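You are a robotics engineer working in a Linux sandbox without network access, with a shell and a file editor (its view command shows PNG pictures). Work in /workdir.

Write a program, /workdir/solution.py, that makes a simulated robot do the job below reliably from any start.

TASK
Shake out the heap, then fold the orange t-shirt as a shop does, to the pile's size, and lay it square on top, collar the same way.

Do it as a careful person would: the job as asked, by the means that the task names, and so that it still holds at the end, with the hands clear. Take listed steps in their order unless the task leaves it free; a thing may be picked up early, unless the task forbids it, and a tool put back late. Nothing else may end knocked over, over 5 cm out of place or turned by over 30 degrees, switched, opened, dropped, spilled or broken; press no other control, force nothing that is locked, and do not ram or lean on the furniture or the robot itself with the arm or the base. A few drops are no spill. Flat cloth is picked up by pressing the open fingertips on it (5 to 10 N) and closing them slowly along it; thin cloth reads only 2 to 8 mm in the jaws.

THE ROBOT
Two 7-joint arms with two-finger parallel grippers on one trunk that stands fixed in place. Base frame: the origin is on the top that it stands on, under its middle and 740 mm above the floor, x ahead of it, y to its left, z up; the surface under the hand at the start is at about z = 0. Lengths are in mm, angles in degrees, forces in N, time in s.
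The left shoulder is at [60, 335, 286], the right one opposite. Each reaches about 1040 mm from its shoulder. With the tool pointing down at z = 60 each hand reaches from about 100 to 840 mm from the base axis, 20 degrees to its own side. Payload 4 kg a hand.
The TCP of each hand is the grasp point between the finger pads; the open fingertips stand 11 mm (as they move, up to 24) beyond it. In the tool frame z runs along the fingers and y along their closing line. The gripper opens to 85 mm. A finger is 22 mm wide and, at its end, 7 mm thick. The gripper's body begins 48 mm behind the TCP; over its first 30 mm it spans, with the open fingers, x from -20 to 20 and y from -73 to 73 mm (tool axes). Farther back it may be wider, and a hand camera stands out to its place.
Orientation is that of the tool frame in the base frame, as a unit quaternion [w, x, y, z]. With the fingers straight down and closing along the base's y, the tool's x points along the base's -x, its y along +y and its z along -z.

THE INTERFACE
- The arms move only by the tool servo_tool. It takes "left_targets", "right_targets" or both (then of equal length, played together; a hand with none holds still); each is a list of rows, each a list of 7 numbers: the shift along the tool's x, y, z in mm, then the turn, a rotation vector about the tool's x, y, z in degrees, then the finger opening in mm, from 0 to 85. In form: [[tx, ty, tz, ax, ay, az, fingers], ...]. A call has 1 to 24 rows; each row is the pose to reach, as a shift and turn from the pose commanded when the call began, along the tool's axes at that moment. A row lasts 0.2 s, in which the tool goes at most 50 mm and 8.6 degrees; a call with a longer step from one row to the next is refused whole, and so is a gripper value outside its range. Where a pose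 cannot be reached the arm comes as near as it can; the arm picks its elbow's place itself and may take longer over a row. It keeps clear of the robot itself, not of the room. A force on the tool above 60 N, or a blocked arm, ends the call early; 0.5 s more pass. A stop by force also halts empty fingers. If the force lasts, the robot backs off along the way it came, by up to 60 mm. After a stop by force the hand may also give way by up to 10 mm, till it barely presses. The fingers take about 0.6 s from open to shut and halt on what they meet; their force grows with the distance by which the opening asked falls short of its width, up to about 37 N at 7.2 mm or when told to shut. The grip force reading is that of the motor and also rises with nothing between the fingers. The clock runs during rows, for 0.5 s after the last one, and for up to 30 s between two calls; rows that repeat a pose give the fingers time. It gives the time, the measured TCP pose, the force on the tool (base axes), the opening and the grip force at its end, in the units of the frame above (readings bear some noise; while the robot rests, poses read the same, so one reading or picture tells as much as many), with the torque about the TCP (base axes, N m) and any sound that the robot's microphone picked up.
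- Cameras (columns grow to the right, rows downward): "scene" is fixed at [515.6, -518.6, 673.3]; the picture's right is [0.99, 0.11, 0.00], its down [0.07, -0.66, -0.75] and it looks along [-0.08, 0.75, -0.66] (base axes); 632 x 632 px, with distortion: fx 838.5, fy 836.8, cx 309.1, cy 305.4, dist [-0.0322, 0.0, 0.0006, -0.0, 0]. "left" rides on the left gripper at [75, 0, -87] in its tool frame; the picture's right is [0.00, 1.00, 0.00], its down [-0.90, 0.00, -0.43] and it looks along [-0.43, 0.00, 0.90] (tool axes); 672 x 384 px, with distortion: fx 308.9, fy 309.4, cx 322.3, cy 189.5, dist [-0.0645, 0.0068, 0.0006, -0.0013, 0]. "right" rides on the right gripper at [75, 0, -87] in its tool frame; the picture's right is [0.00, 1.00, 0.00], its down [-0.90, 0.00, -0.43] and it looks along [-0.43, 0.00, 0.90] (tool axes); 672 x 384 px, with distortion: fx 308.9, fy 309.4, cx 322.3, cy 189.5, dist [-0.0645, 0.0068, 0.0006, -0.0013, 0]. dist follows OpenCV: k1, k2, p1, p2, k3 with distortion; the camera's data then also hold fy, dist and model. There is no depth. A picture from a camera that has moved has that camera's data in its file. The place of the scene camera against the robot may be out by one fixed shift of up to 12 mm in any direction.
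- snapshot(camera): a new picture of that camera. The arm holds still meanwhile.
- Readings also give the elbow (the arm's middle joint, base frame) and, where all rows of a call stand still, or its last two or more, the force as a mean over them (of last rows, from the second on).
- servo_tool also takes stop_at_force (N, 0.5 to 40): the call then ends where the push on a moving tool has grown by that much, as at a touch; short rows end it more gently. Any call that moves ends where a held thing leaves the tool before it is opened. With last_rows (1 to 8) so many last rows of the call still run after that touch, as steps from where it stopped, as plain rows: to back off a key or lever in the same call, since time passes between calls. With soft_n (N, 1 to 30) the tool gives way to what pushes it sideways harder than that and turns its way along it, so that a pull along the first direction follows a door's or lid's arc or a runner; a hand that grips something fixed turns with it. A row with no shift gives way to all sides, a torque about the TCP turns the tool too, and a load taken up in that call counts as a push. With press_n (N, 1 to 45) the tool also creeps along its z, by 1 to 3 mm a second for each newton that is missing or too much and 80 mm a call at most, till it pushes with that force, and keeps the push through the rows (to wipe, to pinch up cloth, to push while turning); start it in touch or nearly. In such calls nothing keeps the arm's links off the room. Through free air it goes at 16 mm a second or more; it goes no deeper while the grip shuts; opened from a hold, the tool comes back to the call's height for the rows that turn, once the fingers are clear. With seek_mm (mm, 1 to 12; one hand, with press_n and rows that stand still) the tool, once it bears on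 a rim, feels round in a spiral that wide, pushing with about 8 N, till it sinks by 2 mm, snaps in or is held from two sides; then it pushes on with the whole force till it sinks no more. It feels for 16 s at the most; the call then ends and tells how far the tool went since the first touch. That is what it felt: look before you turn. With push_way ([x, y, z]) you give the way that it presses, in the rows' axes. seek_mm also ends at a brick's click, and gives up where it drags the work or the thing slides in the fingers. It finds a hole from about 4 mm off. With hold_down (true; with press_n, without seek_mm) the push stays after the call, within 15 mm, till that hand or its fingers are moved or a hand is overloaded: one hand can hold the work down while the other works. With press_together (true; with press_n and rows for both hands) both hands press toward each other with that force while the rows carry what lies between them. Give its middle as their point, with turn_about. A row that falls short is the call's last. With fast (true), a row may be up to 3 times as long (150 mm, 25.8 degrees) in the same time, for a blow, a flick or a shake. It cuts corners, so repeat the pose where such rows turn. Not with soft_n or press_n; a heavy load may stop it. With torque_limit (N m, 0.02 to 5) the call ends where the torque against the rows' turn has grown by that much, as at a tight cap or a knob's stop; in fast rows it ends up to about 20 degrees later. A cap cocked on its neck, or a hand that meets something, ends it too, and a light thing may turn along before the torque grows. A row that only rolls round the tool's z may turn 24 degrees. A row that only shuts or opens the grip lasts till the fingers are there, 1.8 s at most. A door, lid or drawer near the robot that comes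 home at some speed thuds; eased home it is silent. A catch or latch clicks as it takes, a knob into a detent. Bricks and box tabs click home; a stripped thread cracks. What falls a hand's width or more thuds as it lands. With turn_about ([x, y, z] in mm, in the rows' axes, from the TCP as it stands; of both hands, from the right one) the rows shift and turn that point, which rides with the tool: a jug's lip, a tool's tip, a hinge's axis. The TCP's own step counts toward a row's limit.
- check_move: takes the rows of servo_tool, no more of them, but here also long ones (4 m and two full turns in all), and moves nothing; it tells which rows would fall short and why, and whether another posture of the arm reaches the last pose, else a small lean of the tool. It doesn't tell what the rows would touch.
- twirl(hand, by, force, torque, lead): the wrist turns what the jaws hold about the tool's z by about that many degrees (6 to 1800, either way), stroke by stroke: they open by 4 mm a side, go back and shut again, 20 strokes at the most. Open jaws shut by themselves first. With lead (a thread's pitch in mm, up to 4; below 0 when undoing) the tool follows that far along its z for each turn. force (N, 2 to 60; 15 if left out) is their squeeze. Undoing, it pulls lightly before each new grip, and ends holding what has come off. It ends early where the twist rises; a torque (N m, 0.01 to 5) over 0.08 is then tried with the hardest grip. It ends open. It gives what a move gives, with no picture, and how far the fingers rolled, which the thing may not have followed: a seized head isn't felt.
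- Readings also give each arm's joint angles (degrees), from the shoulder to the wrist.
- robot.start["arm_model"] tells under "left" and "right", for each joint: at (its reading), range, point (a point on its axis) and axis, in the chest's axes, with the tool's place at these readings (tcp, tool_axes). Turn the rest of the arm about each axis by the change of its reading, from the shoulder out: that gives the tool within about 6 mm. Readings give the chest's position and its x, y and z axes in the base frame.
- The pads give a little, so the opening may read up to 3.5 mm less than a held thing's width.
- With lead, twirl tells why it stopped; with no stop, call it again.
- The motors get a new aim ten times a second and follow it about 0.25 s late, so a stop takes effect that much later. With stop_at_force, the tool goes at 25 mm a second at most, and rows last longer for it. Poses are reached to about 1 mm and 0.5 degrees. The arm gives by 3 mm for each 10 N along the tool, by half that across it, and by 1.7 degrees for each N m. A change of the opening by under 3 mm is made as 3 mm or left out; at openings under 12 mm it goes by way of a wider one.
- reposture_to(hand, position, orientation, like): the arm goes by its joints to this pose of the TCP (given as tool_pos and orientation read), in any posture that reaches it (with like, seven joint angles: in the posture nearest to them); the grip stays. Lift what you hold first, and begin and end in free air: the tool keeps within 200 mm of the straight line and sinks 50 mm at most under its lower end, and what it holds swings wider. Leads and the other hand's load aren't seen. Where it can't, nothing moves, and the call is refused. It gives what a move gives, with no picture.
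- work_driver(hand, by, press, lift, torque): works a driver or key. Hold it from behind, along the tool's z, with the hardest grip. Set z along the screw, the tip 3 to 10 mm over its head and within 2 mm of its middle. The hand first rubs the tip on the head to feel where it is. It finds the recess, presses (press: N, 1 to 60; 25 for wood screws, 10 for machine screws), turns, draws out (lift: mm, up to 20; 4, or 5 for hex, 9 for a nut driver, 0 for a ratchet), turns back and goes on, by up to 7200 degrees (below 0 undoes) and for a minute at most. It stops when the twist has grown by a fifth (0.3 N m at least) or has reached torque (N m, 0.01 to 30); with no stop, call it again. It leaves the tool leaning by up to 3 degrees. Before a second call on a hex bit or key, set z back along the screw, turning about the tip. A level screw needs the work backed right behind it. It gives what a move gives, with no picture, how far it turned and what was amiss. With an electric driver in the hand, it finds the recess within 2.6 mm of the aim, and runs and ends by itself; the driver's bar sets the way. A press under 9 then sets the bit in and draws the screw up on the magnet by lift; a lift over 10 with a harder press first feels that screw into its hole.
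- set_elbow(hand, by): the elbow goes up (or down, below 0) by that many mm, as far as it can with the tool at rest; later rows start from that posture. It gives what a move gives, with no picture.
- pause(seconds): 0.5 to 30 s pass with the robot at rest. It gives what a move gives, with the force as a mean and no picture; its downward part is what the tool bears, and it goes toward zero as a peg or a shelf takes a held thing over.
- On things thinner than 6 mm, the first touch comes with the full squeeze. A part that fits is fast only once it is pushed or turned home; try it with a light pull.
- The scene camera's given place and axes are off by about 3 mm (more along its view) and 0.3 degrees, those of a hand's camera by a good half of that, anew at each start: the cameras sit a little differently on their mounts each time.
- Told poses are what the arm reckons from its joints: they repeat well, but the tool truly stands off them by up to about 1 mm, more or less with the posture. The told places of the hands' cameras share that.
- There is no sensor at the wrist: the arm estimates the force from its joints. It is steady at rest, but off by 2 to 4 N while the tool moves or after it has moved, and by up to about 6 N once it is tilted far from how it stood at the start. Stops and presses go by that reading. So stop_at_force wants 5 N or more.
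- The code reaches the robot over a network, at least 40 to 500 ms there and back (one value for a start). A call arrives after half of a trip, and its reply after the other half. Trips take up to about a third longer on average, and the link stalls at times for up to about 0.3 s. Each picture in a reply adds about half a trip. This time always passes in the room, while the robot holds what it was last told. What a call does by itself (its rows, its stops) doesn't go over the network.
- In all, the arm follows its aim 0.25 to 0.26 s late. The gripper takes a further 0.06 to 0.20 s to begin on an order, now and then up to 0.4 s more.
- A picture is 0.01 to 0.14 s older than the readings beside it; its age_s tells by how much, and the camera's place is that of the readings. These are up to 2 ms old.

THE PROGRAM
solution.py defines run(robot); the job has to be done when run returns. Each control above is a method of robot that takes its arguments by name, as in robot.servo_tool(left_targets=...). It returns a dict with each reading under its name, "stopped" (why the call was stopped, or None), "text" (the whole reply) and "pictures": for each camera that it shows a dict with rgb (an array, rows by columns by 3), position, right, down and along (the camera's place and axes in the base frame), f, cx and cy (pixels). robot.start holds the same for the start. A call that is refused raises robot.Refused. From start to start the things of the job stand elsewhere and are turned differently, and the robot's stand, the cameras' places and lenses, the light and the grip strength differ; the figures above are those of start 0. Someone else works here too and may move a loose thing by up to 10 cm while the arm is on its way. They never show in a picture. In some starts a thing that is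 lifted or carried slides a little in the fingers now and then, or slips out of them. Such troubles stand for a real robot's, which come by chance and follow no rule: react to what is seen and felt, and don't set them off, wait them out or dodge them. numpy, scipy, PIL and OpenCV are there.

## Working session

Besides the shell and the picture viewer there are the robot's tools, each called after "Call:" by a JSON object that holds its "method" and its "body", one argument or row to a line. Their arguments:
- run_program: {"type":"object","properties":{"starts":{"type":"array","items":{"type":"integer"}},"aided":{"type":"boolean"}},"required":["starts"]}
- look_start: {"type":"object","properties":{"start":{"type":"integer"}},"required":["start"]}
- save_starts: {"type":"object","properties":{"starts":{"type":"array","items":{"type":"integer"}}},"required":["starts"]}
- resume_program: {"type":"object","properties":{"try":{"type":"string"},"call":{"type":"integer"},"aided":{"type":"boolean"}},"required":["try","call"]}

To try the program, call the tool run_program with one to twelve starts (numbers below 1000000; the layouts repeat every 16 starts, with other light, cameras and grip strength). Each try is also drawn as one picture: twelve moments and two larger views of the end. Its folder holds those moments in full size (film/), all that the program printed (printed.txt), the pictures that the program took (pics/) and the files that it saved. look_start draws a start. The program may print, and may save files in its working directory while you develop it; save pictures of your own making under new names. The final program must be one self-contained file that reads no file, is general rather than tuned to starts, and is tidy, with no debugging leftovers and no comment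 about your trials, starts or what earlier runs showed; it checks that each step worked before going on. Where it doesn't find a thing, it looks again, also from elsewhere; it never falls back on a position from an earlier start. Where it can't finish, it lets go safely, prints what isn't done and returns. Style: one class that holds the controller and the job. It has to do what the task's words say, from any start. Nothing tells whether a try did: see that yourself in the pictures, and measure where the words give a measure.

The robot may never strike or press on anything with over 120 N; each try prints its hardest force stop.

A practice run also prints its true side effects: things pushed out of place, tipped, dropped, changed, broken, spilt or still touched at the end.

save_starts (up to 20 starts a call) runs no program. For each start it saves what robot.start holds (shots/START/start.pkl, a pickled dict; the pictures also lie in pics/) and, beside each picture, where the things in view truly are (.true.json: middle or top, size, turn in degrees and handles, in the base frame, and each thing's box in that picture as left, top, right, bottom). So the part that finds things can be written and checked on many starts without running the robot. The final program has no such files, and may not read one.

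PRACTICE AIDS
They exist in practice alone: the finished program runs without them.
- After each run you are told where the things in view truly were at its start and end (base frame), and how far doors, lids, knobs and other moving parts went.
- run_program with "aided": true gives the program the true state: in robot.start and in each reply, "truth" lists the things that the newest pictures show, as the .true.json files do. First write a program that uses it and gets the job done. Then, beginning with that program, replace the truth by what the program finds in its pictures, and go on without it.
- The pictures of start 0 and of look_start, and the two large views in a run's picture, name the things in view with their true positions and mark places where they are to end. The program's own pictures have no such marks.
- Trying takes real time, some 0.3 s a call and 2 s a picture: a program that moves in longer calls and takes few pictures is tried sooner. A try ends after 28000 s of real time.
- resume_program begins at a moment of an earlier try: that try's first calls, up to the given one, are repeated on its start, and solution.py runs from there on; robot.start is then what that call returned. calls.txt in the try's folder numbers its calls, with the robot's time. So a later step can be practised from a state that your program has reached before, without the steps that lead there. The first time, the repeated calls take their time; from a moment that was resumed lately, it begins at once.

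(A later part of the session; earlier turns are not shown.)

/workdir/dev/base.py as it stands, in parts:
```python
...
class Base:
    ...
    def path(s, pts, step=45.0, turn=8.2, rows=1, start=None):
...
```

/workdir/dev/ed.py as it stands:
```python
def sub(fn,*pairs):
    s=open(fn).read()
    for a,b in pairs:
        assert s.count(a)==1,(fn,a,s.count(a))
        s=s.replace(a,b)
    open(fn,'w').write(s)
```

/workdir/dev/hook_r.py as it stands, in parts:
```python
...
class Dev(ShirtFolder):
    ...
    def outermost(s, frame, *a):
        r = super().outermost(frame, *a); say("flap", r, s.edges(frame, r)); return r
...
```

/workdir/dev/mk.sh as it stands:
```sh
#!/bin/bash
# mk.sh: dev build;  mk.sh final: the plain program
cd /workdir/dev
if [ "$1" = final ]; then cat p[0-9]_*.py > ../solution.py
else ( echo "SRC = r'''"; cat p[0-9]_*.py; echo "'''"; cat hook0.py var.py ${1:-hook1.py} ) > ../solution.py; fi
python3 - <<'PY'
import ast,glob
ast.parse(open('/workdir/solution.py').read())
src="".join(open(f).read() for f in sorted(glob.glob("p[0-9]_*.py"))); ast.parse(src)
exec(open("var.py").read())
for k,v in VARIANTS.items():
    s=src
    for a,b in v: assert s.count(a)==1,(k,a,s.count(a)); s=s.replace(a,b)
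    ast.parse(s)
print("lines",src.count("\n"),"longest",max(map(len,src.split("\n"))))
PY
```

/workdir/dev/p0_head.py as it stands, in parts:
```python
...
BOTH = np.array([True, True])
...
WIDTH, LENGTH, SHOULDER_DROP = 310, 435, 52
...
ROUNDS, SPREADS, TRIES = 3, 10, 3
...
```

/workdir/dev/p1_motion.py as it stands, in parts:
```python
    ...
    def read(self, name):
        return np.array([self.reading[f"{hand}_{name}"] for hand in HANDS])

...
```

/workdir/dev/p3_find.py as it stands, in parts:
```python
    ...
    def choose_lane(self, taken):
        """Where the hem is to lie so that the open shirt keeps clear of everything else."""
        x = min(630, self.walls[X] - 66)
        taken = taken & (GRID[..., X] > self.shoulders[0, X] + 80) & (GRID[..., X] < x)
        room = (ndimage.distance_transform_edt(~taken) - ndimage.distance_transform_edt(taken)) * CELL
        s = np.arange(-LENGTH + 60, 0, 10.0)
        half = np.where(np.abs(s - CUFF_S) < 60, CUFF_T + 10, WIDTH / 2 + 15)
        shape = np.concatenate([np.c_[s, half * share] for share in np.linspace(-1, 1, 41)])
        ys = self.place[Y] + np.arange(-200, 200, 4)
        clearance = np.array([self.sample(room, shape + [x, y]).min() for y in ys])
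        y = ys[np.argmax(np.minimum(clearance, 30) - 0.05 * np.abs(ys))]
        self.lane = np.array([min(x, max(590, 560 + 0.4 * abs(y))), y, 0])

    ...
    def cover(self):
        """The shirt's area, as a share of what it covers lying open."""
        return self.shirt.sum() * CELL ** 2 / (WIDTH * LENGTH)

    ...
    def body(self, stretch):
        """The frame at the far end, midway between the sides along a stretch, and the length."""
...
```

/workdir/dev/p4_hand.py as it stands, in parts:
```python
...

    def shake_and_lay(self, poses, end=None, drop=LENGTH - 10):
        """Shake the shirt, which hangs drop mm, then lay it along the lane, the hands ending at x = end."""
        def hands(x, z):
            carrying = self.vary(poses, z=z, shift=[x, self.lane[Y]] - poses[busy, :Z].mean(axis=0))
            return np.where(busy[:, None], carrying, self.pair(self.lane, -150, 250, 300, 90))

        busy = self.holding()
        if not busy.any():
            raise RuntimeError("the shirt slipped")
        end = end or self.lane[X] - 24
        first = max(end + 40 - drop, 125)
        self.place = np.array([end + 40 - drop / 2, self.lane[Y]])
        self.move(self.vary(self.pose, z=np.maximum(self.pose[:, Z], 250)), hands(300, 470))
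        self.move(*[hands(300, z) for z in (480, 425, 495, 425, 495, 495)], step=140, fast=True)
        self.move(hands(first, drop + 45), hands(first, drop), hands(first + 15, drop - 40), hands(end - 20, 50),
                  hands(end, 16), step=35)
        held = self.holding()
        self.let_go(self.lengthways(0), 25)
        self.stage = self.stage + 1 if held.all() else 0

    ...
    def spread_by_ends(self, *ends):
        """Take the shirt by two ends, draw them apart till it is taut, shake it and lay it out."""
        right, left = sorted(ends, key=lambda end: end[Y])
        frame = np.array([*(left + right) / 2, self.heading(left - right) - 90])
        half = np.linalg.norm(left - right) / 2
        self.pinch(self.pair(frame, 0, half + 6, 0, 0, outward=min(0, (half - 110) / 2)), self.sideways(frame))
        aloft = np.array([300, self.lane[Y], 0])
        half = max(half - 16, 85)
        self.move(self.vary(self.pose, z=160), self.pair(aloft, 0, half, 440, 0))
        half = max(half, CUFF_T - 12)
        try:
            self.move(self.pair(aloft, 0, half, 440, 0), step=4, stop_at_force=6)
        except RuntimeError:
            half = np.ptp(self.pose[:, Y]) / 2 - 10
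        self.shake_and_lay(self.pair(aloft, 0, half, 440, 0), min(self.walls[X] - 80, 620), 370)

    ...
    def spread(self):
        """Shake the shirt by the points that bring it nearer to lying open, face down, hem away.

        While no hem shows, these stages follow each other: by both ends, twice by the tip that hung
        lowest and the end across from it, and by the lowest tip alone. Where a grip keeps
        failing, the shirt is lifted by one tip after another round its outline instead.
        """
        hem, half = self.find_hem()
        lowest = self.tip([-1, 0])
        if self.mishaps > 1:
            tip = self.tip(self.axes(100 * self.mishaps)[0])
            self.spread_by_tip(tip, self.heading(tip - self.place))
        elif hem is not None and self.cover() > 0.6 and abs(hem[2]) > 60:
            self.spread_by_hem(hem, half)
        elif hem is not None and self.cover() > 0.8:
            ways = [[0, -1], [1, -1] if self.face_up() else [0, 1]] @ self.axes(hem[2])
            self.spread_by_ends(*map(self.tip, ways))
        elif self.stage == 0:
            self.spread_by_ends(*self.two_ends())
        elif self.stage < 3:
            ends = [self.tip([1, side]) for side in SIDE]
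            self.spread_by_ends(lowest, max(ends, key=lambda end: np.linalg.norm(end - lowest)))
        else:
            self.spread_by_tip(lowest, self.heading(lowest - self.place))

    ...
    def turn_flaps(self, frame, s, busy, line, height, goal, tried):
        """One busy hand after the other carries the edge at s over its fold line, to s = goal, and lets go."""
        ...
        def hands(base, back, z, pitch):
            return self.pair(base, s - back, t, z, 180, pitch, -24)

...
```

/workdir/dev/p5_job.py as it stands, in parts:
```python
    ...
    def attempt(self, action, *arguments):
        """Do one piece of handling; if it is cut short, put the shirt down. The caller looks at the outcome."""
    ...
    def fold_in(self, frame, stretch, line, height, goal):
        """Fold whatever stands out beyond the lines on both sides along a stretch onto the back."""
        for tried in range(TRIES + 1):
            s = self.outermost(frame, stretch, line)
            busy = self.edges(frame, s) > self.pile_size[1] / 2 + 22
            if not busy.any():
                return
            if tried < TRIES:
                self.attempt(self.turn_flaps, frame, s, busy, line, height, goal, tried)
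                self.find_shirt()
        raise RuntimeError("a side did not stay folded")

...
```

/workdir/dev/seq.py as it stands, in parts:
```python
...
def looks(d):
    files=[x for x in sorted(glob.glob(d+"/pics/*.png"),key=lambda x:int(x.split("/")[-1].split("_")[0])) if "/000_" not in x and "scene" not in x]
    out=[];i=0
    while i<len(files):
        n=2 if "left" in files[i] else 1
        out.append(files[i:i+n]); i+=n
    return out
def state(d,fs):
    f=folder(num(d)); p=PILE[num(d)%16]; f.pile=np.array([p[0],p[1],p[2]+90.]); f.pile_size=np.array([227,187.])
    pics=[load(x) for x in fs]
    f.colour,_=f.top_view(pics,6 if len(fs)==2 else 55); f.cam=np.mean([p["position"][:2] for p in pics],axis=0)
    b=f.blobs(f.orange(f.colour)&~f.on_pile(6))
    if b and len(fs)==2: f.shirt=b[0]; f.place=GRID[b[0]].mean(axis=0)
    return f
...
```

View /tmp/v.png

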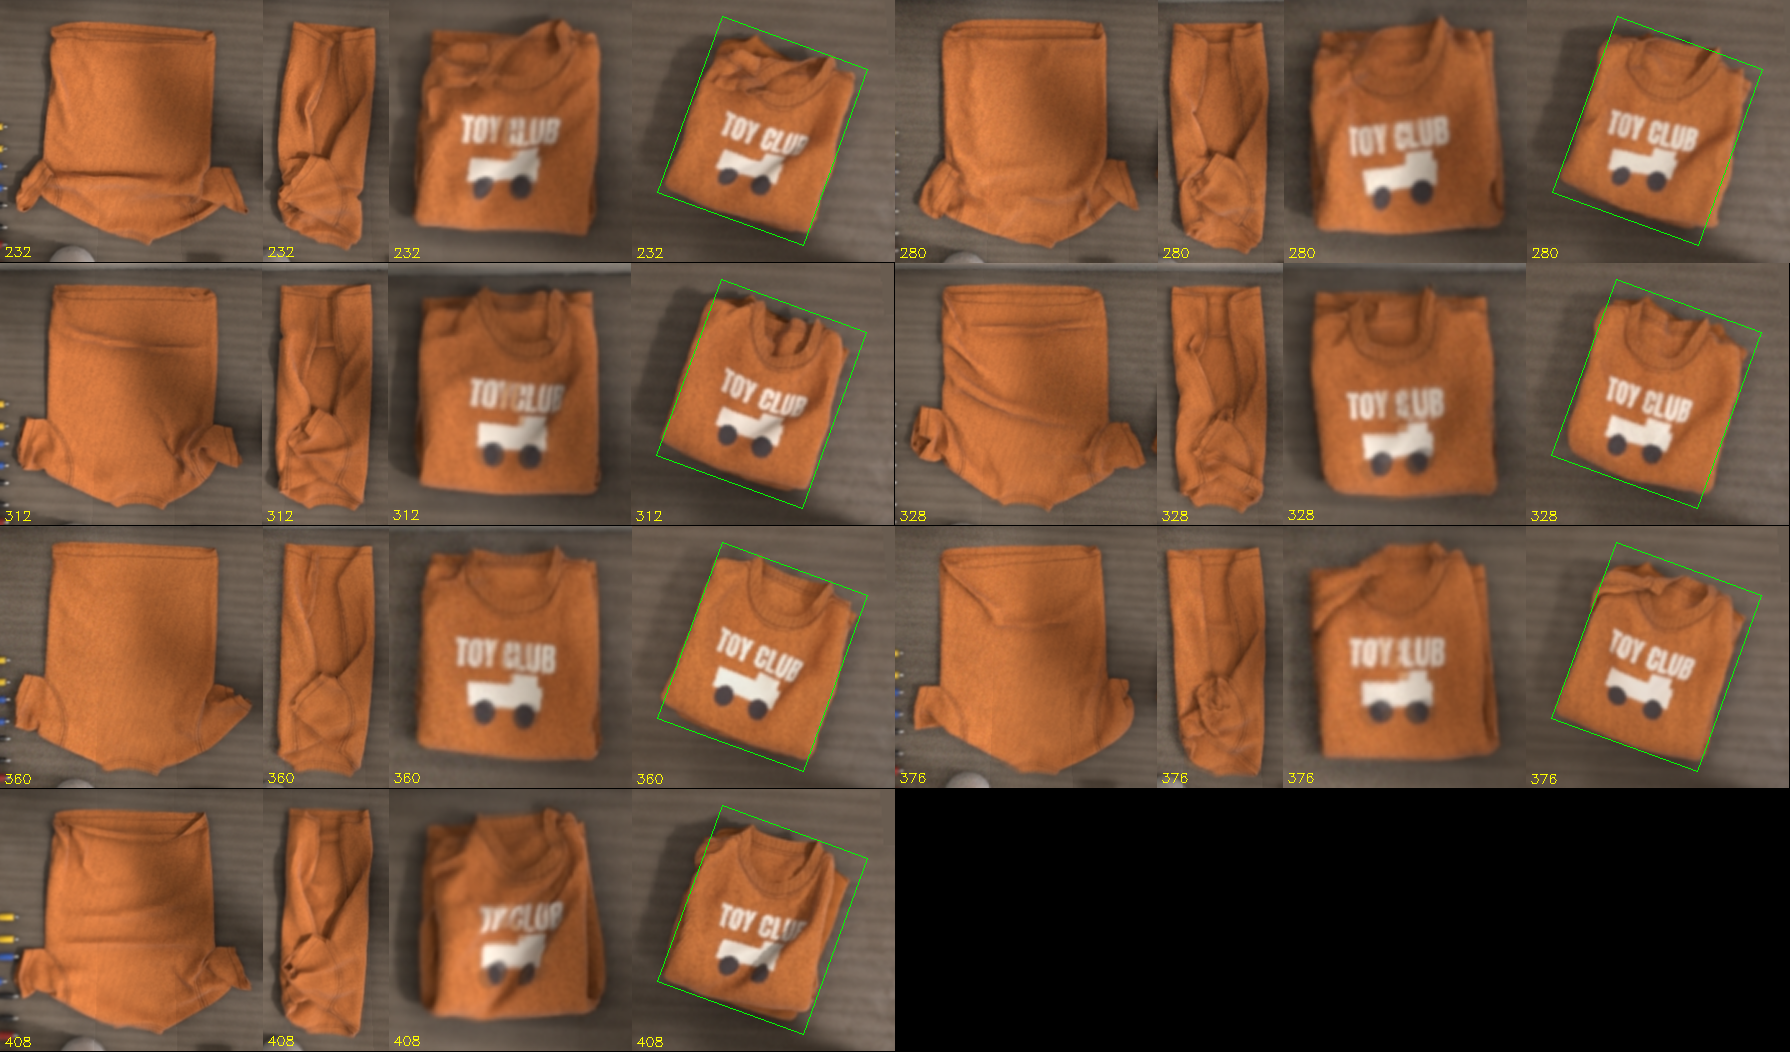

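```bash
cd /workdir/dev; Z=1.15 python seq.py 031 all 6 "L[3:5]"; cd ../runs; for d in 031*; do echo "$d $(grep '^survey' $d/log.txt | sed 's/.*\] [0-9.]* //') $(grep '^survey' $d/log.txt | cut -c8-20)"; grep 'spread_by_hem' $d/log.txt | sed -n '3p;9,10p' | sed 's/ F[-0-9,]*//g; s/\[.*n=/n=/' | cut -c1-170; done
```

```text
031_start232 [540.  213.4   0. ] [592. 690.] [
#32 n=7 | 231,317,27 w2.3 E304,149,577 J38,46,-17,141,57,42,-23 | 238,64,27 w3.0 E186,-111,623 J61,37,-6,124,34,6,-7 
#38 n=1 | 514,343,41 w2.3 E323,495,570 J-31,48,-45,109,54,41,44 | 514,84,41 w2.7 E347,-137,526 J35,56,-19,72,24,53,30 
#39 n=8 | 543,342,103 w26.2 E256,402,651 J-18,30,-22,125,97,10,-3 | 542,84,103 w25.5 E255,-105,583 J50,45,-1,86,38,36,10 
031_start248 [546.  216.6   0. ] [598. 692.] [
#33 n=7 | 235,315,26 w2.4 E294,145,583 J39,45,-13,141,55,40,-20 | 243,60,27 w1.8 E189,-113,623 J60,37,-6,123,33,7,-5 
#39 n=1 | 520,347,41 w2.4 E337,184,567 J-155,-47,-133,107,-53,44,142 | 520,86,41 w1.8 E355,-140,518 J34,57,-21,70,26,55,30 
#40 n=8 | 542,347,44 w25.9 E313,292,620 J-175,-37,-165,121,-80,11,174 | 549,87,44 w25.5 E274,-82,550 J50,51,0,86,44,31,4  STOP left hand out of reach, approached as far a
031_start264 [542.  215.3   0. ] [594. 688.] [
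#33 n=7 | 230,315,27 w2.0 E289,137,581 J41,46,-12,141,54,40,-21 | 241,62,28 w2.0 E195,-117,623 J59,37,-7,124,30,6,0 
#39 n=1 | 516,345,41 w2.0 E322,472,583 J-27,46,-38,108,47,38,51 | 516,86,40 w2.0 E351,-138,521 J34,56,-20,71,25,54,30 
#40 n=8 | 544,343,101 w26.1 E260,328,656 J2,28,6,125,72,-4,20 | 545,85,102 w25.5 E259,-106,581 J50,45,-2,86,40,37,10 
031_start280 [542.  215.5   0. ] [594. 688.] [
#33 n=7 | 231,315,26 w3.2 E290,143,584 J40,45,-13,142,55,39,-21 | 242,60,27 w2.8 E200,-118,621 J58,37,-9,123,32,8,-2 
#39 n=1 | 516,345,41 w2.8 E322,474,582 J-28,46,-39,108,47,38,50 | 516,85,41 w2.4 E352,-139,521 J34,56,-20,71,25,54,30 
#40 n=8 | 545,346,103 w26.0 E258,339,657 J-1,28,2,125,68,-3,24 | 544,85,103 w26.0 E260,-108,582 J49,45,-3,86,40,37,9 
031_start296 [542.  216.5   0. ] [594. 692.] [
#32 n=7 | 233,319,27 w4.1 E306,154,578 J37,46,-17,142,58,42,-24 | 244,55,27 w2.7 E191,-115,623 J60,37,-7,123,33,9,-5 
#38 n=8 | 544,351,103 w26.4 E255,425,647 J-24,31,-28,124,96,12,0 | 545,82,103 w26.0 E265,-113,582 J48,45,-5,86,43,38,8 
031_start312 [544.  216.7   0. ] [596. 686.] [
#32 n=7 | 282,370,27 w2.7 E206,545,617 J-55,38,-23,142,-25,14,153 | 268,97,26 w2.4 E236,-92,585 J55,45,-20,102,33,37,-8 
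#38 n=8 | 546,347,103 w25.7 E258,350,656 J-4,28,-2,125,17,-2,76 | 546,86,102 w26.5 E269,-113,580 J47,46,-6,85,43,39,8 
031_start328 [544.  213.5   0. ] [596. 686.] [
#30 n=7 | 266,368,28 w3.5 E196,563,609 J-58,40,-21,141,-28,17,155 | 281,90,26 w3.1 E244,-100,586 J52,45,-20,103,33,36,-1 
#36 n=8 | 546,346,102 w25.9 E259,351,656 J-5,28,-2,125,22,-1,70 | 546,81,102 w26.2 E265,-113,583 J48,45,-4,86,42,37,8 
031_start344 [540.  216.9   0. ] [592. 688.] [
#33 n=7 | 243,304,28 w2.1 E282,179,610 J35,40,-10,142,53,33,-15 | 279,44,26 w2.3 E239,-133,612 J49,40,-16,116,35,21,5 
#39 n=8 | 542,351,103 w26.0 E257,344,657 J-2,28,2,126,63,-3,30 | 542,83,102 w26.0 E260,-110,583 J49,45,-3,86,41,37,8 
031_start360 [556.  211.6   0. ] [596. 686.] [
#33 n=7 | 283,364,28 w3.5 E204,555,611 J-56,40,-24,141,-27,14,154 | 279,86,26 w3.2 E244,-100,586 J52,45,-20,104,34,36,-6 
#39 n=7 | 548,344,102 w25.7 E260,340,656 J-1,28,2,126,35,-4,57 | 548,80,102 w25.9 E265,-113,582 J48,45,-4,87,44,37,6 
031_start376 [552.  214.7   0. ] [592. 680.] [
#31 n=7 | 268,376,28 w3.2 E193,558,614 J-58,39,-22,142,-23,16,154 | 262,106,26 w3.6 E235,-87,581 J55,46,-20,101,33,38,-7 
#37 n=7 | 544,342,102 w26.0 E259,335,656 J0,28,3,126,34,-4,58 | 544,87,102 w26.0 E261,-107,581 J49,46,-4,86,43,38,6 
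031_start392 [552.  213.4   0. ] [592. 686.] [
#33 n=7 | 226,311,28 w2.9 E289,143,585 J40,45,-14,141,53,39,-20 | 236,53,27 w1.4 E187,-115,625 J61,36,-6,125,37,7,-9 
#39 n=7 | 534,344,42 w26.3 E313,292,621 J-175,-37,-166,122,-81,10,174 | 539,82,42 w25.6 E285,-94,551 J47,51,-3,85,39,34,10  STOP left hand out of reach, approached as far
031_start408 [552.  220.6   0. ] [592. 688.] [
#32 n=7 | 235,314,27 w3.5 E304,162,585 J36,45,-17,141,58,41,-24 | 252,61,27 w2.7 E206,-120,620 J56,38,-9,122,30,9,2 
#38 n=7 | 544,350,103 w26.5 E256,422,647 J-24,31,-27,125,107,12,-10 | 544,91,104 w25.7 E254,-100,580 J51,46,-1,85,40,37,8 
```

View /tmp/v.png

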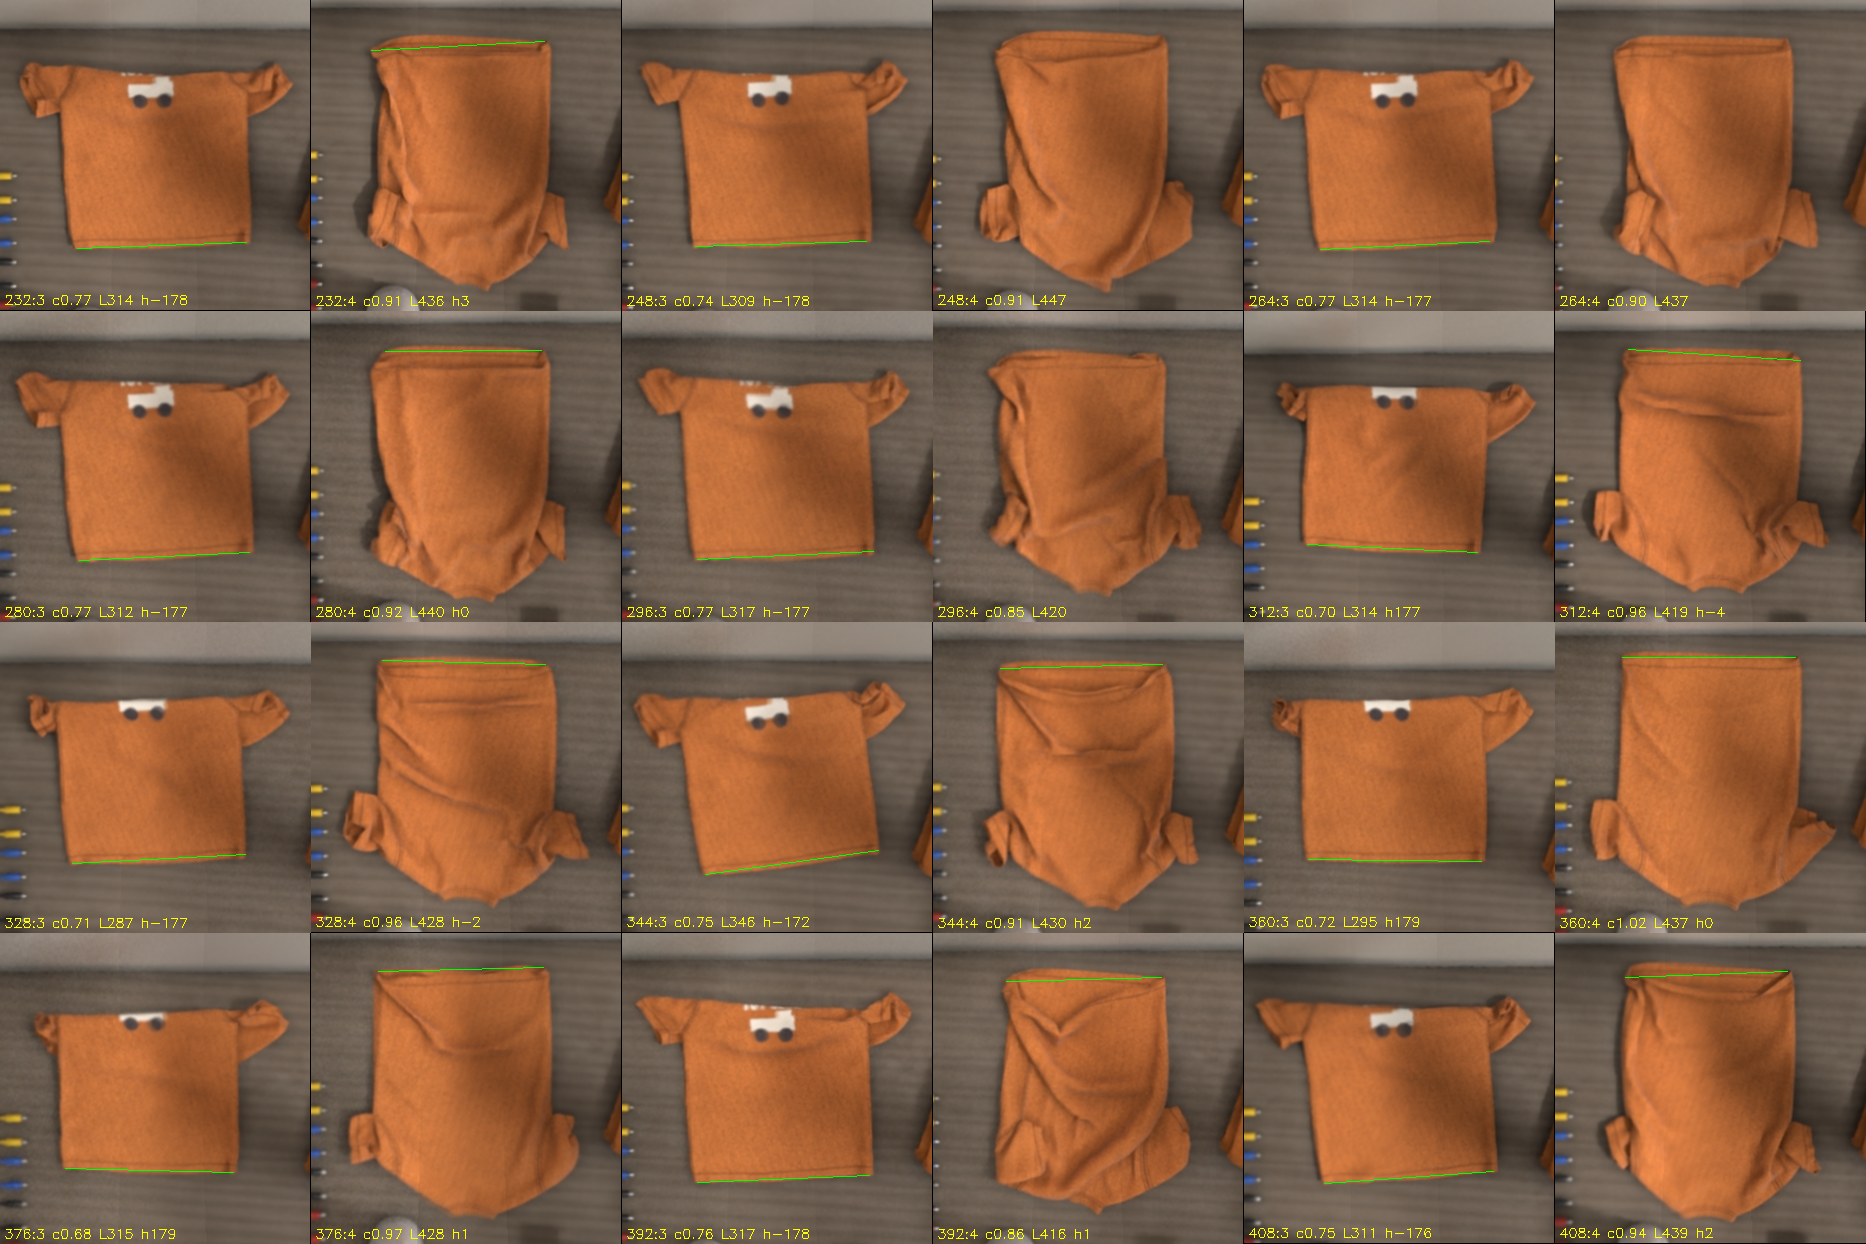

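```bash
cd /workdir/runs; grep 'turn_flaps/pinch n=[17] \|^flap' 031_start344/log.txt | sed 's/\[.*n=/n=/' | cut -c1-200; for k in 360 376 312; do grep 'turn_flaps/pinch n=1 ' 031_start$k/log.txt | sed 's/\[.*n=/n=/' | cut -c1-200 | tail -1; done; cd ../dev; Z=1.7 python seq.py 031 344 4 "L[5:9]"; cat > a.py <<'EOF'
from seq import *
np.set_printoptions(precision=0,suppress=True,linewidth=200)
for d,k in (("031_start344",6),("031_start360",6)):
    d="/workdir/runs/"+d; L=looks(d); f=state(d,L[k]); f.walls=np.array([592.,688]); fr,ln=state(d,L[k-1]).body(200); P=[]
    def play(path,**k): P.append(path); f.pose=path[-1]
    f.play=play; f.holding=lambda *a:BOTH
    s=f.outermost(fr,(-435,-150),75); f.turn_flaps(fr,s,BOTH,75,16,-312,0)
    for p in P[2][::2]: print(p.ravel())
EOF
python a.py
```

```text
flap [-70.1 -69.8] [152.9 153.2]
#54 n=7 | 471,357,90 F-1,-1,1 w28.8 E288,248,630 J22,35,40,114,-37,44,40 | 477,57,90 F0,1,0 w29.7 E192,-39,560 J67,49,42,86,-38,54,-14 
#56 n=7 | 472,345,26 F0,2,3 w2.8 E333,272,601 J13,41,29,116,-47,35,49 | 477,70,26 F0,-2,2 w2.3 E219,-31,535 J63,53,35,88,-43,44,-9 
#57 n=1 | 471,344,36 F0,-1,-1 w2.3 E325,269,607 J14,40,30,116,-46,36,48 | 476,70,37 F0,0,-1 w2.3 E215,-34,541 J64,52,36,88,-42,45,-10 
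flap [-71.3 -70.7] [90.9 85.2]
flap [-285.7 -284. ] [225.5 220.7]
#63 n=7 | 258,425,91 F-1,0,1 w28.8 E179,381,686 J-21,18,6,139,-4,30,29 | 267,-15,90 F0,-2,-1 w28.8 E117,-135,655 J76,28,28,120,-27,35,-28 
#65 n=7 | 259,413,26 F-2,3,4 w2.8 E253,435,645 J-27,32,-1,142,-8,15,33 | 267,-1,32 F0,0,-1 w0.0 E163,-107,627 J67,36,16,123,-36,22,-19 
#66 n=1 | 259,411,37 F-1,0,0 w2.8 E241,426,653 J-26,29,0,141,-8,18,33 | 266,-1,44 F1,-1,-1 w0.0 E154,-113,634 J68,34,18,123,-35,24,-20 
flap [-281.9 -284.1] [221.4 218.7]
#73 n=7 | 262,418,90 F-1,1,1 w34.5 E179,383,686 J-22,18,4,138,-3,30,26 | 266,-9,89 F2,0,-1 w34.0 E125,-139,655 J73,28,23,120,-23,34,-32 
#75 n=7 | 264,404,26 F0,3,7 w2.3 E255,433,644 J-26,32,-3,141,-6,15,29 | 267,5,32 F0,-1,0 w0.0 E171,-110,627 J64,36,13,122,-31,22,-24 
#76 n=1 | 262,403,36 F-1,0,0 w2.3 E244,426,652 J-26,30,-2,141,-6,18,29 | 266,5,44 F0,0,-1 w0.0 E162,-117,634 J66,34,14,122,-30,24,-26 
flap [-278.9 -284.3] [221.3 216.7]
#84 n=7 | 264,416,90 F0,-1,2 w39.1 E190,363,685 J-12,18,14,138,-9,31,32 | 267,-6,89 F-1,0,0 w39.1 E129,-139,654 J72,29,21,118,-20,34,-36 
#86 n=7 | 267,399,26 F0,4,10 w3.2 E263,414,644 J-21,32,3,142,-17,15,39 | 266,13,30 F0,-2,0 w1.2 E176,-109,624 J64,36,10,121,-28,21,-28 
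#87 n=1 | 265,398,35 F0,0,-2 w3.2 E253,407,652 J-20,30,4,141,-16,18,38 | 266,12,41 F-1,0,-2 w0.0 E166,-114,631 J65,35,12,120,-26,24,-30 
flap [-278.4 -187.8] [221.3 266.8]
#65 n=1 | 282,406,37 F0,-2,-1 w4.9 E243,417,654 J-24,29,1,142,-20,15,48 | 265,25,36 F-1,2,1 w2.7 E144,-91,622 J72,37,20,119,-36,25,-26 
#63 n=1 | 253,402,38 F-1,0,0 w2.1 E244,424,652 J-26,29,-2,141,-4,19,26 | 251,44,37 F0,1,-2 w3.2 E132,-83,619 J75,37,20,117,-35,27,-26 
#64 n=1 | 282,398,37 F2,-1,-2 w2.4 E249,405,654 J-20,29,4,141,-22,16,47 | 287,22,36 F0,0,-2 w2.4 E151,-87,617 J71,38,23,117,-39,28,-20 
[ 255.  424.   -1.  181.   -6.   -3.   29.  267.  -13.   -1. -179.   -0.    3.   29.]
[ 256.  420.   -1.  181.   -6.   -4.   21.  266.   -9.   -1. -179.   -0.    4.   21.]
[ 256.  416.   -1.  181.   -5.   -6.   13.  266.   -5.   -1. -179.   -0.    6.   13.]
[ 256.  409.   -0.  181.   -6.   -6.    0.  266.    1.   -1. -179.   -0.    6.    0.]
[ 283.  417.   -1.  177.   -2.   -3.   29.  264.   13.   -1. -183.    0.    3.   29.]
[ 282.  413.   -1.  177.   -2.   -4.   21.  265.   17.   -1. -183.    0.    4.   21.]
[ 282.  409.   -1.  177.   -2.   -6.   13.  265.   21.   -1. -183.    0.    6.   13.]
[ 282.  403.   -1.  177.   -2.   -6.    0.  265.   27.   -1. -183.    0.    6.    0.]
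```

View /tmp/v.png

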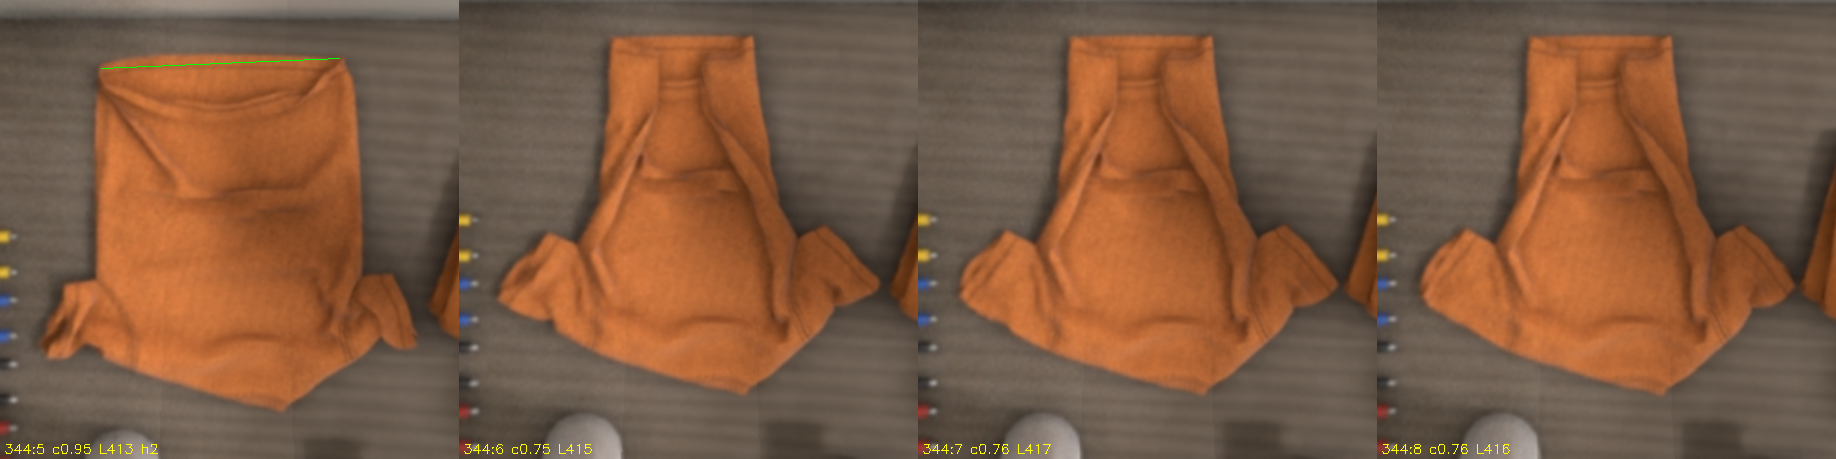

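```bash
cd /workdir/dev; cat > a.py <<'EOF'
from ed import sub
import glob
def anyf(*pairs):
    for a,b in pairs:
        fs=[f for f in glob.glob("p[0-9]_*.py") if a in open(f).read()]; assert len(fs)==1,(a,fs); sub(fs[0],(a,b))
anyf(('''    def shake_and_lay(self, poses, end=None, drop=LENGTH - 10):
        """Shake the shirt, which hangs drop mm, then lay it along the lane, the hands ending at x = end."""
''','''    def shake_and_lay(self, poses, nearest=160, end=None, drop=LENGTH - 10):
        """Shake the shirt, which hangs drop mm, then lay it along the lane, between x = nearest and x = end."""
'''),('''        first = max(end + 40 - drop, 125)
        self.place = np.array([end + 40 - drop / 2, self.lane[Y]])
''','''        slack = max(0, nearest + drop - end - 40)
        first = end + 40 - drop + slack
        self.place = np.array([(first + end + 40) / 2, self.lane[Y]])
'''),('''hands(first + 15, drop - 40), hands(end - 20, 50),
                  hands(end, 16), step=35)''','''hands(first + 15, drop - 40),
                  hands(end - 20, 50 + slack), hands(end, 16), step=35)'''),
("440, 0), min(self.walls[X] - 80, 620), 370)","440, 0), 280, min(self.walls[X] - 80, 620), 370)"),
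('''so that the open shirt keeps clear of everything else."""
        x = min(630, self.walls[X] - 66)
''','''so that the open shirt keeps clear of the wall, the columns and all else."""
        x = min(np.clip(self.walls[X] - 66, 555, 630), self.walls[X] - 40)
'''),
('''            if tried < TRIES:
                self.attempt(self.turn_flaps, frame, s, busy,''','''            if tried < TRIES:
                beside = s + 22 * min(tried, self.mishaps)
                self.attempt(self.turn_flaps, frame, beside, busy,'''),
("self.cover() > 0.6 and","self.cover() > 0.5 and"))
EOF
python a.py; cat >> ed.py <<'EOF'
def anyf(*pairs):
    import glob
    for a,b in pairs:
        fs=[f for f in glob.glob("p[0-9]_*.py") if a in open(f).read()]; assert len(fs)==1,(a,fs); sub(fs[0],(a,b))
EOF
cat > var.py <<'EOF'
CAP = ("= 3, 10, 3", "= 1, 3, 3")
LOW = ("self.cover() > 0.5 and", "self.cover() > 0.4 and")
FAR = ("min(self.walls[X] - 80, 620)", "min(self.walls[X] - 60, 620)")
VARIANTS = {k: [CAP, LOW] + [FAR] * (k > 510) for k in range(424, 610, 16)}
EOF
bash mk.sh
```

```text
lines 844 longest 115
```

Call:
{"method": "run_program", "body": {
  "starts": [424,440,456,472,520,536,552,568],
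  "aided": true
}}

```text
start 424: the program ran to its end; ended at 250 s after 101 calls; force stops 0; side effects: none; picture: runs/032_start424/film.png
truly, at the start (base frame, mm): orange t-shirt middle [470.0, 251.0, 32.0], its own corners (two of the hem, then the upper outer ends) [[393.0, 229.0, 1.0], [463.0, 253.0, 1.0], [540.0, 165.0, 1.0], [399.0, 314.0, 1.0]], the middle of its top edge [557.0, 247.0, 5.0], 20% lying open; folded orange t-shirt middle [310.0, -152.0, 31.0], turned -110.0 degrees; folded orange t-shirt middle [319.0, -149.0, 10.0], turned -113.0 degrees; yellow plug middle [336.0, 476.0, 6.0], turned -179.0 degrees; yellow plug middle [294.0, 476.0, 6.0], turned -1.0 degrees; yellow lead middle [315.0, 558.0, 3.0]; blue lead middle [240.0, 558.0, 3.0]
truly, at the end (base frame, mm): orange t-shirt middle [304.0, -149.0, 56.0], its own corners (two of the hem, then the upper outer ends) [[388.0, -141.0, 47.0], [382.0, -213.0, 53.0], [287.0, -120.0, 46.0], [337.0, -172.0, 50.0]], the middle of its top edge [405.0, -202.0, 47.0], 27% lying open; folded orange t-shirt middle [310.0, -152.0, 31.0], turned -110.0 degrees; folded orange t-shirt middle [319.0, -149.0, 10.0], turned -113.0 degrees

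start 440: the program ran to its end; ended at 225 s after 100 calls; force stops 0; side effects: none; picture: runs/032_start440/film.png
truly, at the start (base frame, mm): orange t-shirt middle [470.0, 251.0, 32.0], its own corners (two of the hem, then the upper outer ends) [[393.0, 229.0, 1.0], [463.0, 253.0, 1.0], [540.0, 165.0, 1.0], [399.0, 314.0, 1.0]], the middle of its top edge [557.0, 247.0, 5.0], 20% lying open; folded orange t-shirt middle [310.0, -152.0, 31.0], turned -110.0 degrees; folded orange t-shirt middle [319.0, -149.0, 10.0], turned -113.0 degrees; yellow lead middle [315.0, 558.0, 3.0]; yellow plug middle [336.0, 476.0, 6.0], turned -179.0 degrees; yellow plug middle [294.0, 476.0, 6.0], turned -1.0 degrees; black plug middle [186.0, 476.0, 6.0], turned -179.0 degrees; black lead middle [165.0, 558.0, 3.0]; black plug middle [144.0, 476.0, 6.0], turned -1.0 degrees
truly, at the end (base frame, mm): orange t-shirt middle [306.0, -148.0, 57.0], its own corners (two of the hem, then the upper outer ends) [[400.0, -162.0, 46.0], [386.0, -198.0, 51.0], [286.0, -122.0, 54.0], [331.0, -152.0, 75.0]], the middle of its top edge [414.0, -184.0, 43.0], 25% lying open; folded orange t-shirt middle [310.0, -152.0, 31.0], turned -110.0 degrees; folded orange t-shirt middle [319.0, -149.0, 10.0], turned -113.0 degrees

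start 456: the program ran to its end; ended at 221 s after 100 calls; force stops 0; side effects: none; picture: runs/032_start456/film.png
truly, at the start (base frame, mm): orange t-shirt middle [470.0, 251.0, 32.0], its own corners (two of the hem, then the upper outer ends) [[393.0, 229.0, 1.0], [463.0, 253.0, 1.0], [540.0, 165.0, 1.0], [399.0, 314.0, 1.0]], the middle of its top edge [557.0, 247.0, 5.0], 20% lying open; yellow plug middle [336.0, 476.0, 6.0], turned -179.0 degrees; yellow plug middle [294.0, 476.0, 6.0], turned -1.0 degrees; yellow lead middle [315.0, 558.0, 3.0]; folded orange t-shirt middle [310.0, -152.0, 31.0], turned -110.0 degrees; blue plug middle [261.0, 476.0, 6.0], turned -179.0 degrees; folded orange t-shirt middle [319.0, -149.0, 10.0], turned -113.0 degrees; blue lead middle [240.0, 558.0, 3.0]; blue plug middle [219.0, 476.0, 6.0], turned -1.0 degrees; black plug middle [186.0, 476.0, 6.0], turned -179.0 degrees; black lead middle [165.0, 558.0, 3.0]; black plug middle [144.0, 476.0, 6.0], turned -1.0 degrees; red plug middle [111.0, 476.0, 6.0], turned -179.0 degrees
truly, at the end (base frame, mm): orange t-shirt middle [302.0, -149.0, 56.0], its own corners (two of the hem, then the upper outer ends) [[407.0, -153.0, 47.0], [381.0, -209.0, 45.0], [300.0, -114.0, 46.0], [303.0, -173.0, 53.0]], the middle of its top edge [405.0, -193.0, 45.0], 26% lying open; folded orange t-shirt middle [310.0, -152.0, 31.0], turned -110.0 degrees; folded orange t-shirt middle [319.0, -149.0, 10.0], turned -113.0 degrees

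start 472: the program ran to its end; ended at 269 s after 107 calls; force stops 0; side effects: none; picture: runs/032_start472/film.png
truly, at the start (base frame, mm): orange t-shirt middle [470.0, 251.0, 32.0], its own corners (two of the hem, then the upper outer ends) [[393.0, 229.0, 1.0], [463.0, 253.0, 1.0], [540.0, 165.0, 1.0], [399.0, 314.0, 1.0]], the middle of its top edge [557.0, 247.0, 5.0], 20% lying open; folded orange t-shirt middle [310.0, -152.0, 31.0], turned -110.0 degrees; folded orange t-shirt middle [319.0, -149.0, 10.0], turned -113.0 degrees; yellow plug middle [336.0, 476.0, 6.0], turned -179.0 degrees; yellow plug middle [294.0, 476.0, 6.0], turned -1.0 degrees; yellow lead middle [315.0, 558.0, 3.0]; blue plug middle [261.0, 476.0, 6.0], turned -179.0 degrees; blue lead middle [240.0, 558.0, 3.0]; blue plug middle [219.0, 476.0, 6.0], turned -1.0 degrees; black plug middle [186.0, 476.0, 6.0], turned -179.0 degrees; black lead middle [165.0, 558.0, 3.0]; black plug middle [144.0, 476.0, 6.0], turned -1.0 degrees; red plug middle [111.0, 476.0, 6.0], turned -179.0 degrees
truly, at the end (base frame, mm): orange t-shirt middle [306.0, -145.0, 57.0], its own corners (two of the hem, then the upper outer ends) [[398.0, -146.0, 57.0], [383.0, -190.0, 53.0], [302.0, -117.0, 49.0], [321.0, -181.0, 60.0]], the middle of its top edge [415.0, -190.0, 43.0], 26% lying open; folded orange t-shirt middle [310.0, -152.0, 31.0], turned -110.0 degrees; folded orange t-shirt middle [319.0, -149.0, 10.0], turned -113.0 degrees

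start 520: the program ran to its end; ended at 229 s after 97 calls; force stops 0; side effects: none; picture: runs/032_start520/film.png
truly, at the start (base frame, mm): orange t-shirt middle [470.0, 251.0, 32.0], its own corners (two of the hem, then the upper outer ends) [[393.0, 229.0, 1.0], [463.0, 253.0, 1.0], [540.0, 165.0, 1.0], [399.0, 314.0, 1.0]], the middle of its top edge [557.0, 247.0, 5.0], 20% lying open; yellow lead middle [315.0, 558.0, 3.0]; yellow plug middle [336.0, 476.0, 6.0], turned -179.0 degrees; yellow plug middle [294.0, 476.0, 6.0], turned -1.0 degrees; blue plug middle [261.0, 476.0, 6.0], turned -179.0 degrees; blue lead middle [240.0, 558.0, 3.0]; blue plug middle [219.0, 476.0, 6.0], turned -1.0 degrees; folded orange t-shirt middle [310.0, -152.0, 31.0], turned -110.0 degrees; folded orange t-shirt middle [319.0, -149.0, 10.0], turned -113.0 degrees; black lead middle [165.0, 558.0, 3.0]; black plug middle [144.0, 476.0, 6.0], turned -1.0 degrees
truly, at the end (base frame, mm): orange t-shirt middle [302.0, -148.0, 58.0], its own corners (two of the hem, then the upper outer ends) [[379.0, -146.0, 53.0], [372.0, -195.0, 46.0], [302.0, -113.0, 54.0], [322.0, -177.0, 65.0]], the middle of its top edge [405.0, -189.0, 43.0], 24% lying open; folded orange t-shirt middle [310.0, -152.0, 31.0], turned -110.0 degrees; folded orange t-shirt middle [319.0, -149.0, 10.0], turned -113.0 degrees

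start 536: the program ran to its end; ended at 241 s after 99 calls; force stops 0; side effects: none; picture: runs/032_start536/film.png
truly, at the start (base frame, mm): orange t-shirt middle [470.0, 251.0, 32.0], its own corners (two of the hem, then the upper outer ends) [[393.0, 229.0, 1.0], [463.0, 253.0, 1.0], [540.0, 165.0, 1.0], [399.0, 314.0, 1.0]], the middle of its top edge [557.0, 247.0, 5.0], 20% lying open; yellow plug middle [336.0, 476.0, 6.0], turned -179.0 degrees; folded orange t-shirt middle [310.0, -152.0, 31.0], turned -110.0 degrees; yellow plug middle [294.0, 476.0, 6.0], turned -1.0 degrees; yellow lead middle [315.0, 558.0, 3.0]; folded orange t-shirt middle [319.0, -149.0, 10.0], turned -113.0 degrees; blue plug middle [261.0, 476.0, 6.0], turned -179.0 degrees
truly, at the end (base frame, mm): orange t-shirt middle [306.0, -148.0, 56.0], its own corners (two of the hem, then the upper outer ends) [[402.0, -145.0, 56.0], [390.0, -198.0, 55.0], [295.0, -121.0, 52.0], [326.0, -185.0, 61.0]], the middle of its top edge [405.0, -189.0, 47.0], 26% lying open; folded orange t-shirt middle [310.0, -152.0, 31.0], turned -110.0 degrees

start 552: the program ran to its end; ended at 257 s after 107 calls; force stops 0; side effects: none; picture: runs/032_start552/film.png
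truly, at the start (base frame, mm): orange t-shirt middle [470.0, 251.0, 32.0], its own corners (two of the hem, then the upper outer ends) [[393.0, 229.0, 1.0], [463.0, 253.0, 1.0], [540.0, 165.0, 1.0], [399.0, 314.0, 1.0]], the middle of its top edge [557.0, 247.0, 5.0], 20% lying open; folded orange t-shirt middle [310.0, -152.0, 31.0], turned -110.0 degrees; folded orange t-shirt middle [319.0, -149.0, 10.0], turned -113.0 degrees; yellow plug middle [336.0, 476.0, 6.0], turned -179.0 degrees; yellow plug middle [294.0, 476.0, 6.0], turned -1.0 degrees; yellow lead middle [315.0, 558.0, 3.0]; blue plug middle [219.0, 476.0, 6.0], turned -1.0 degrees; blue lead middle [240.0, 558.0, 3.0]
truly, at the end (base frame, mm): orange t-shirt middle [300.0, -153.0, 57.0], its own corners (two of the hem, then the upper outer ends) [[374.0, -146.0, 47.0], [384.0, -209.0, 56.0], [294.0, -129.0, 46.0], [333.0, -177.0, 47.0]], the middle of its top edge [406.0, -200.0, 58.0], 26% lying open; folded orange t-shirt middle [310.0, -152.0, 31.0], turned -110.0 degrees; folded orange t-shirt middle [319.0, -149.0, 10.0], turned -113.0 degrees

start 568: the program ran to its end; ended at 281 s after 125 calls; force stops 1, the hardest at 60 N; side effects: none; picture: runs/032_start568/film.png
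truly, at the start (base frame, mm): orange t-shirt middle [470.0, 251.0, 32.0], its own corners (two of the hem, then the upper outer ends) [[393.0, 229.0, 1.0], [463.0, 253.0, 1.0], [540.0, 165.0, 1.0], [399.0, 314.0, 1.0]], the middle of its top edge [557.0, 247.0, 5.0], 20% lying open; folded orange t-shirt middle [310.0, -152.0, 31.0], turned -110.0 degrees; folded orange t-shirt middle [319.0, -149.0, 10.0], turned -113.0 degrees; yellow plug middle [336.0, 476.0, 6.0], turned -179.0 degrees; yellow plug middle [294.0, 476.0, 6.0], turned -1.0 degrees; blue plug middle [261.0, 476.0, 6.0], turned -179.0 degrees; yellow lead middle [315.0, 558.0, 3.0]; blue lead middle [240.0, 558.0, 3.0]
truly, at the end (base frame, mm): orange t-shirt middle [304.0, -150.0, 57.0], its own corners (two of the hem, then the upper outer ends) [[390.0, -146.0, 50.0], [377.0, -212.0, 45.0], [292.0, -136.0, 46.0], [295.0, -167.0, 59.0]], the middle of its top edge [410.0, -187.0, 43.0], 25% lying open; folded orange t-shirt middle [310.0, -152.0, 31.0], turned -110.0 degrees; folded orange t-shirt middle [319.0, -149.0, 10.0], turned -113.0 degrees
```

```bash
cd /workdir/dev; python rep.py 032; grep -h '^hem \[' ../runs/032*/log.txt; Z=1.15 python seq.py 032 all 6 "L[3:5]"; cp /tmp/v.png /tmp/v1.png; python fin.py 032 > /dev/null
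```

```text
424 e h sl31,24 sl5,4 open 423x101 f f f f strip 174,187,186,183,180 | packet 215x203 top 41 w5.7/7.3 | final 15,9,-3,1 neck 106,-14 top 46 <DONE>
440 e h sl30,-7 sl9,-15 open 433x100 f f f f strip 168,178,180,170,154 | packet 212x192 top 50 w7.7/6.4 | final 4,6,-7,-7 neck 109,5 top 46 <DONE>
456 e h sl23,17 sl8,12 open 437x102 f f f f strip 172,181,180,172,162 | packet 214x198 top 43 w6.7/5.9 | final 6,8,-6,1 neck 103,-6 top 42 <DONE>
472 e h sl31,17 sl14,32 open 423x98 f f f f strip 166,170,176,173,168 | packet 216x198 top 39 w7.3/7.3 | final 7,5,-2,6 neck 112,0 top 48 <DONE>
520 e h sl23,24 sl9,10 open 432x101 f f f f strip 160,168,172,160,150 | packet 214x186 top 41 w7.2/6.8 | final 1,7,-7,-2 neck 102,-2 top 44 <DONE>
536 e h sl35,15 sl3,9 open 434x102 f f f f strip 168,174,174,174,161 | packet 218x198 top 43 w6.3/7.9 | final 10,7,-11,9 neck 102,-2 top 46 <DONE>
552 e h sl28,14 sl18,4 open 411x96 f f f f strip 176,176,184,184,164 | packet 218x209 top 45 w4.8/6.5 | final 14,4,-10,-0 neck 107,-12 top 45 <DONE>
568 e h sl42,32 sl24,-2 open 426x100 f f f 
     #73 attempt/turn_flaps/pinch STOP stopped in row 5 (left hand): the force on the tool passed its limit at 60 N (the readings are from after the stop)
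     <Interrupted: stopped in row 5 (left hand): the force on the tool passe> f f strip 170,174,178,175,169 <Interrupted: the cloth was missed> | packet 220x195 top 44 w6.7/6.7 | final 8,6,-5,1 neck 106,1 top 48 <DONE>
hem [ 299.   187.  -176.5] 149.27156460625713 False 83692 1
hem [350.  227.  176.2] 151.33076356114773 False 66228 1
hem [ 311.   190.  -175.7] 148.4082207965583 False 82536 1
hem [ 305.   194.  -176.6] 150.26975743641833 True 92648 1
hem [334.  235.  177.7] 147.12239802287073 False 78004 1
hem [ 308.   184.  -176.2] 152.3285921946369 False 90300 1
hem [ 303.   194.  -176.5] 148.27339613025663 False 91144 1
hem [ 303.  197. -178.] 145.08618128546908 False 92612 1
```

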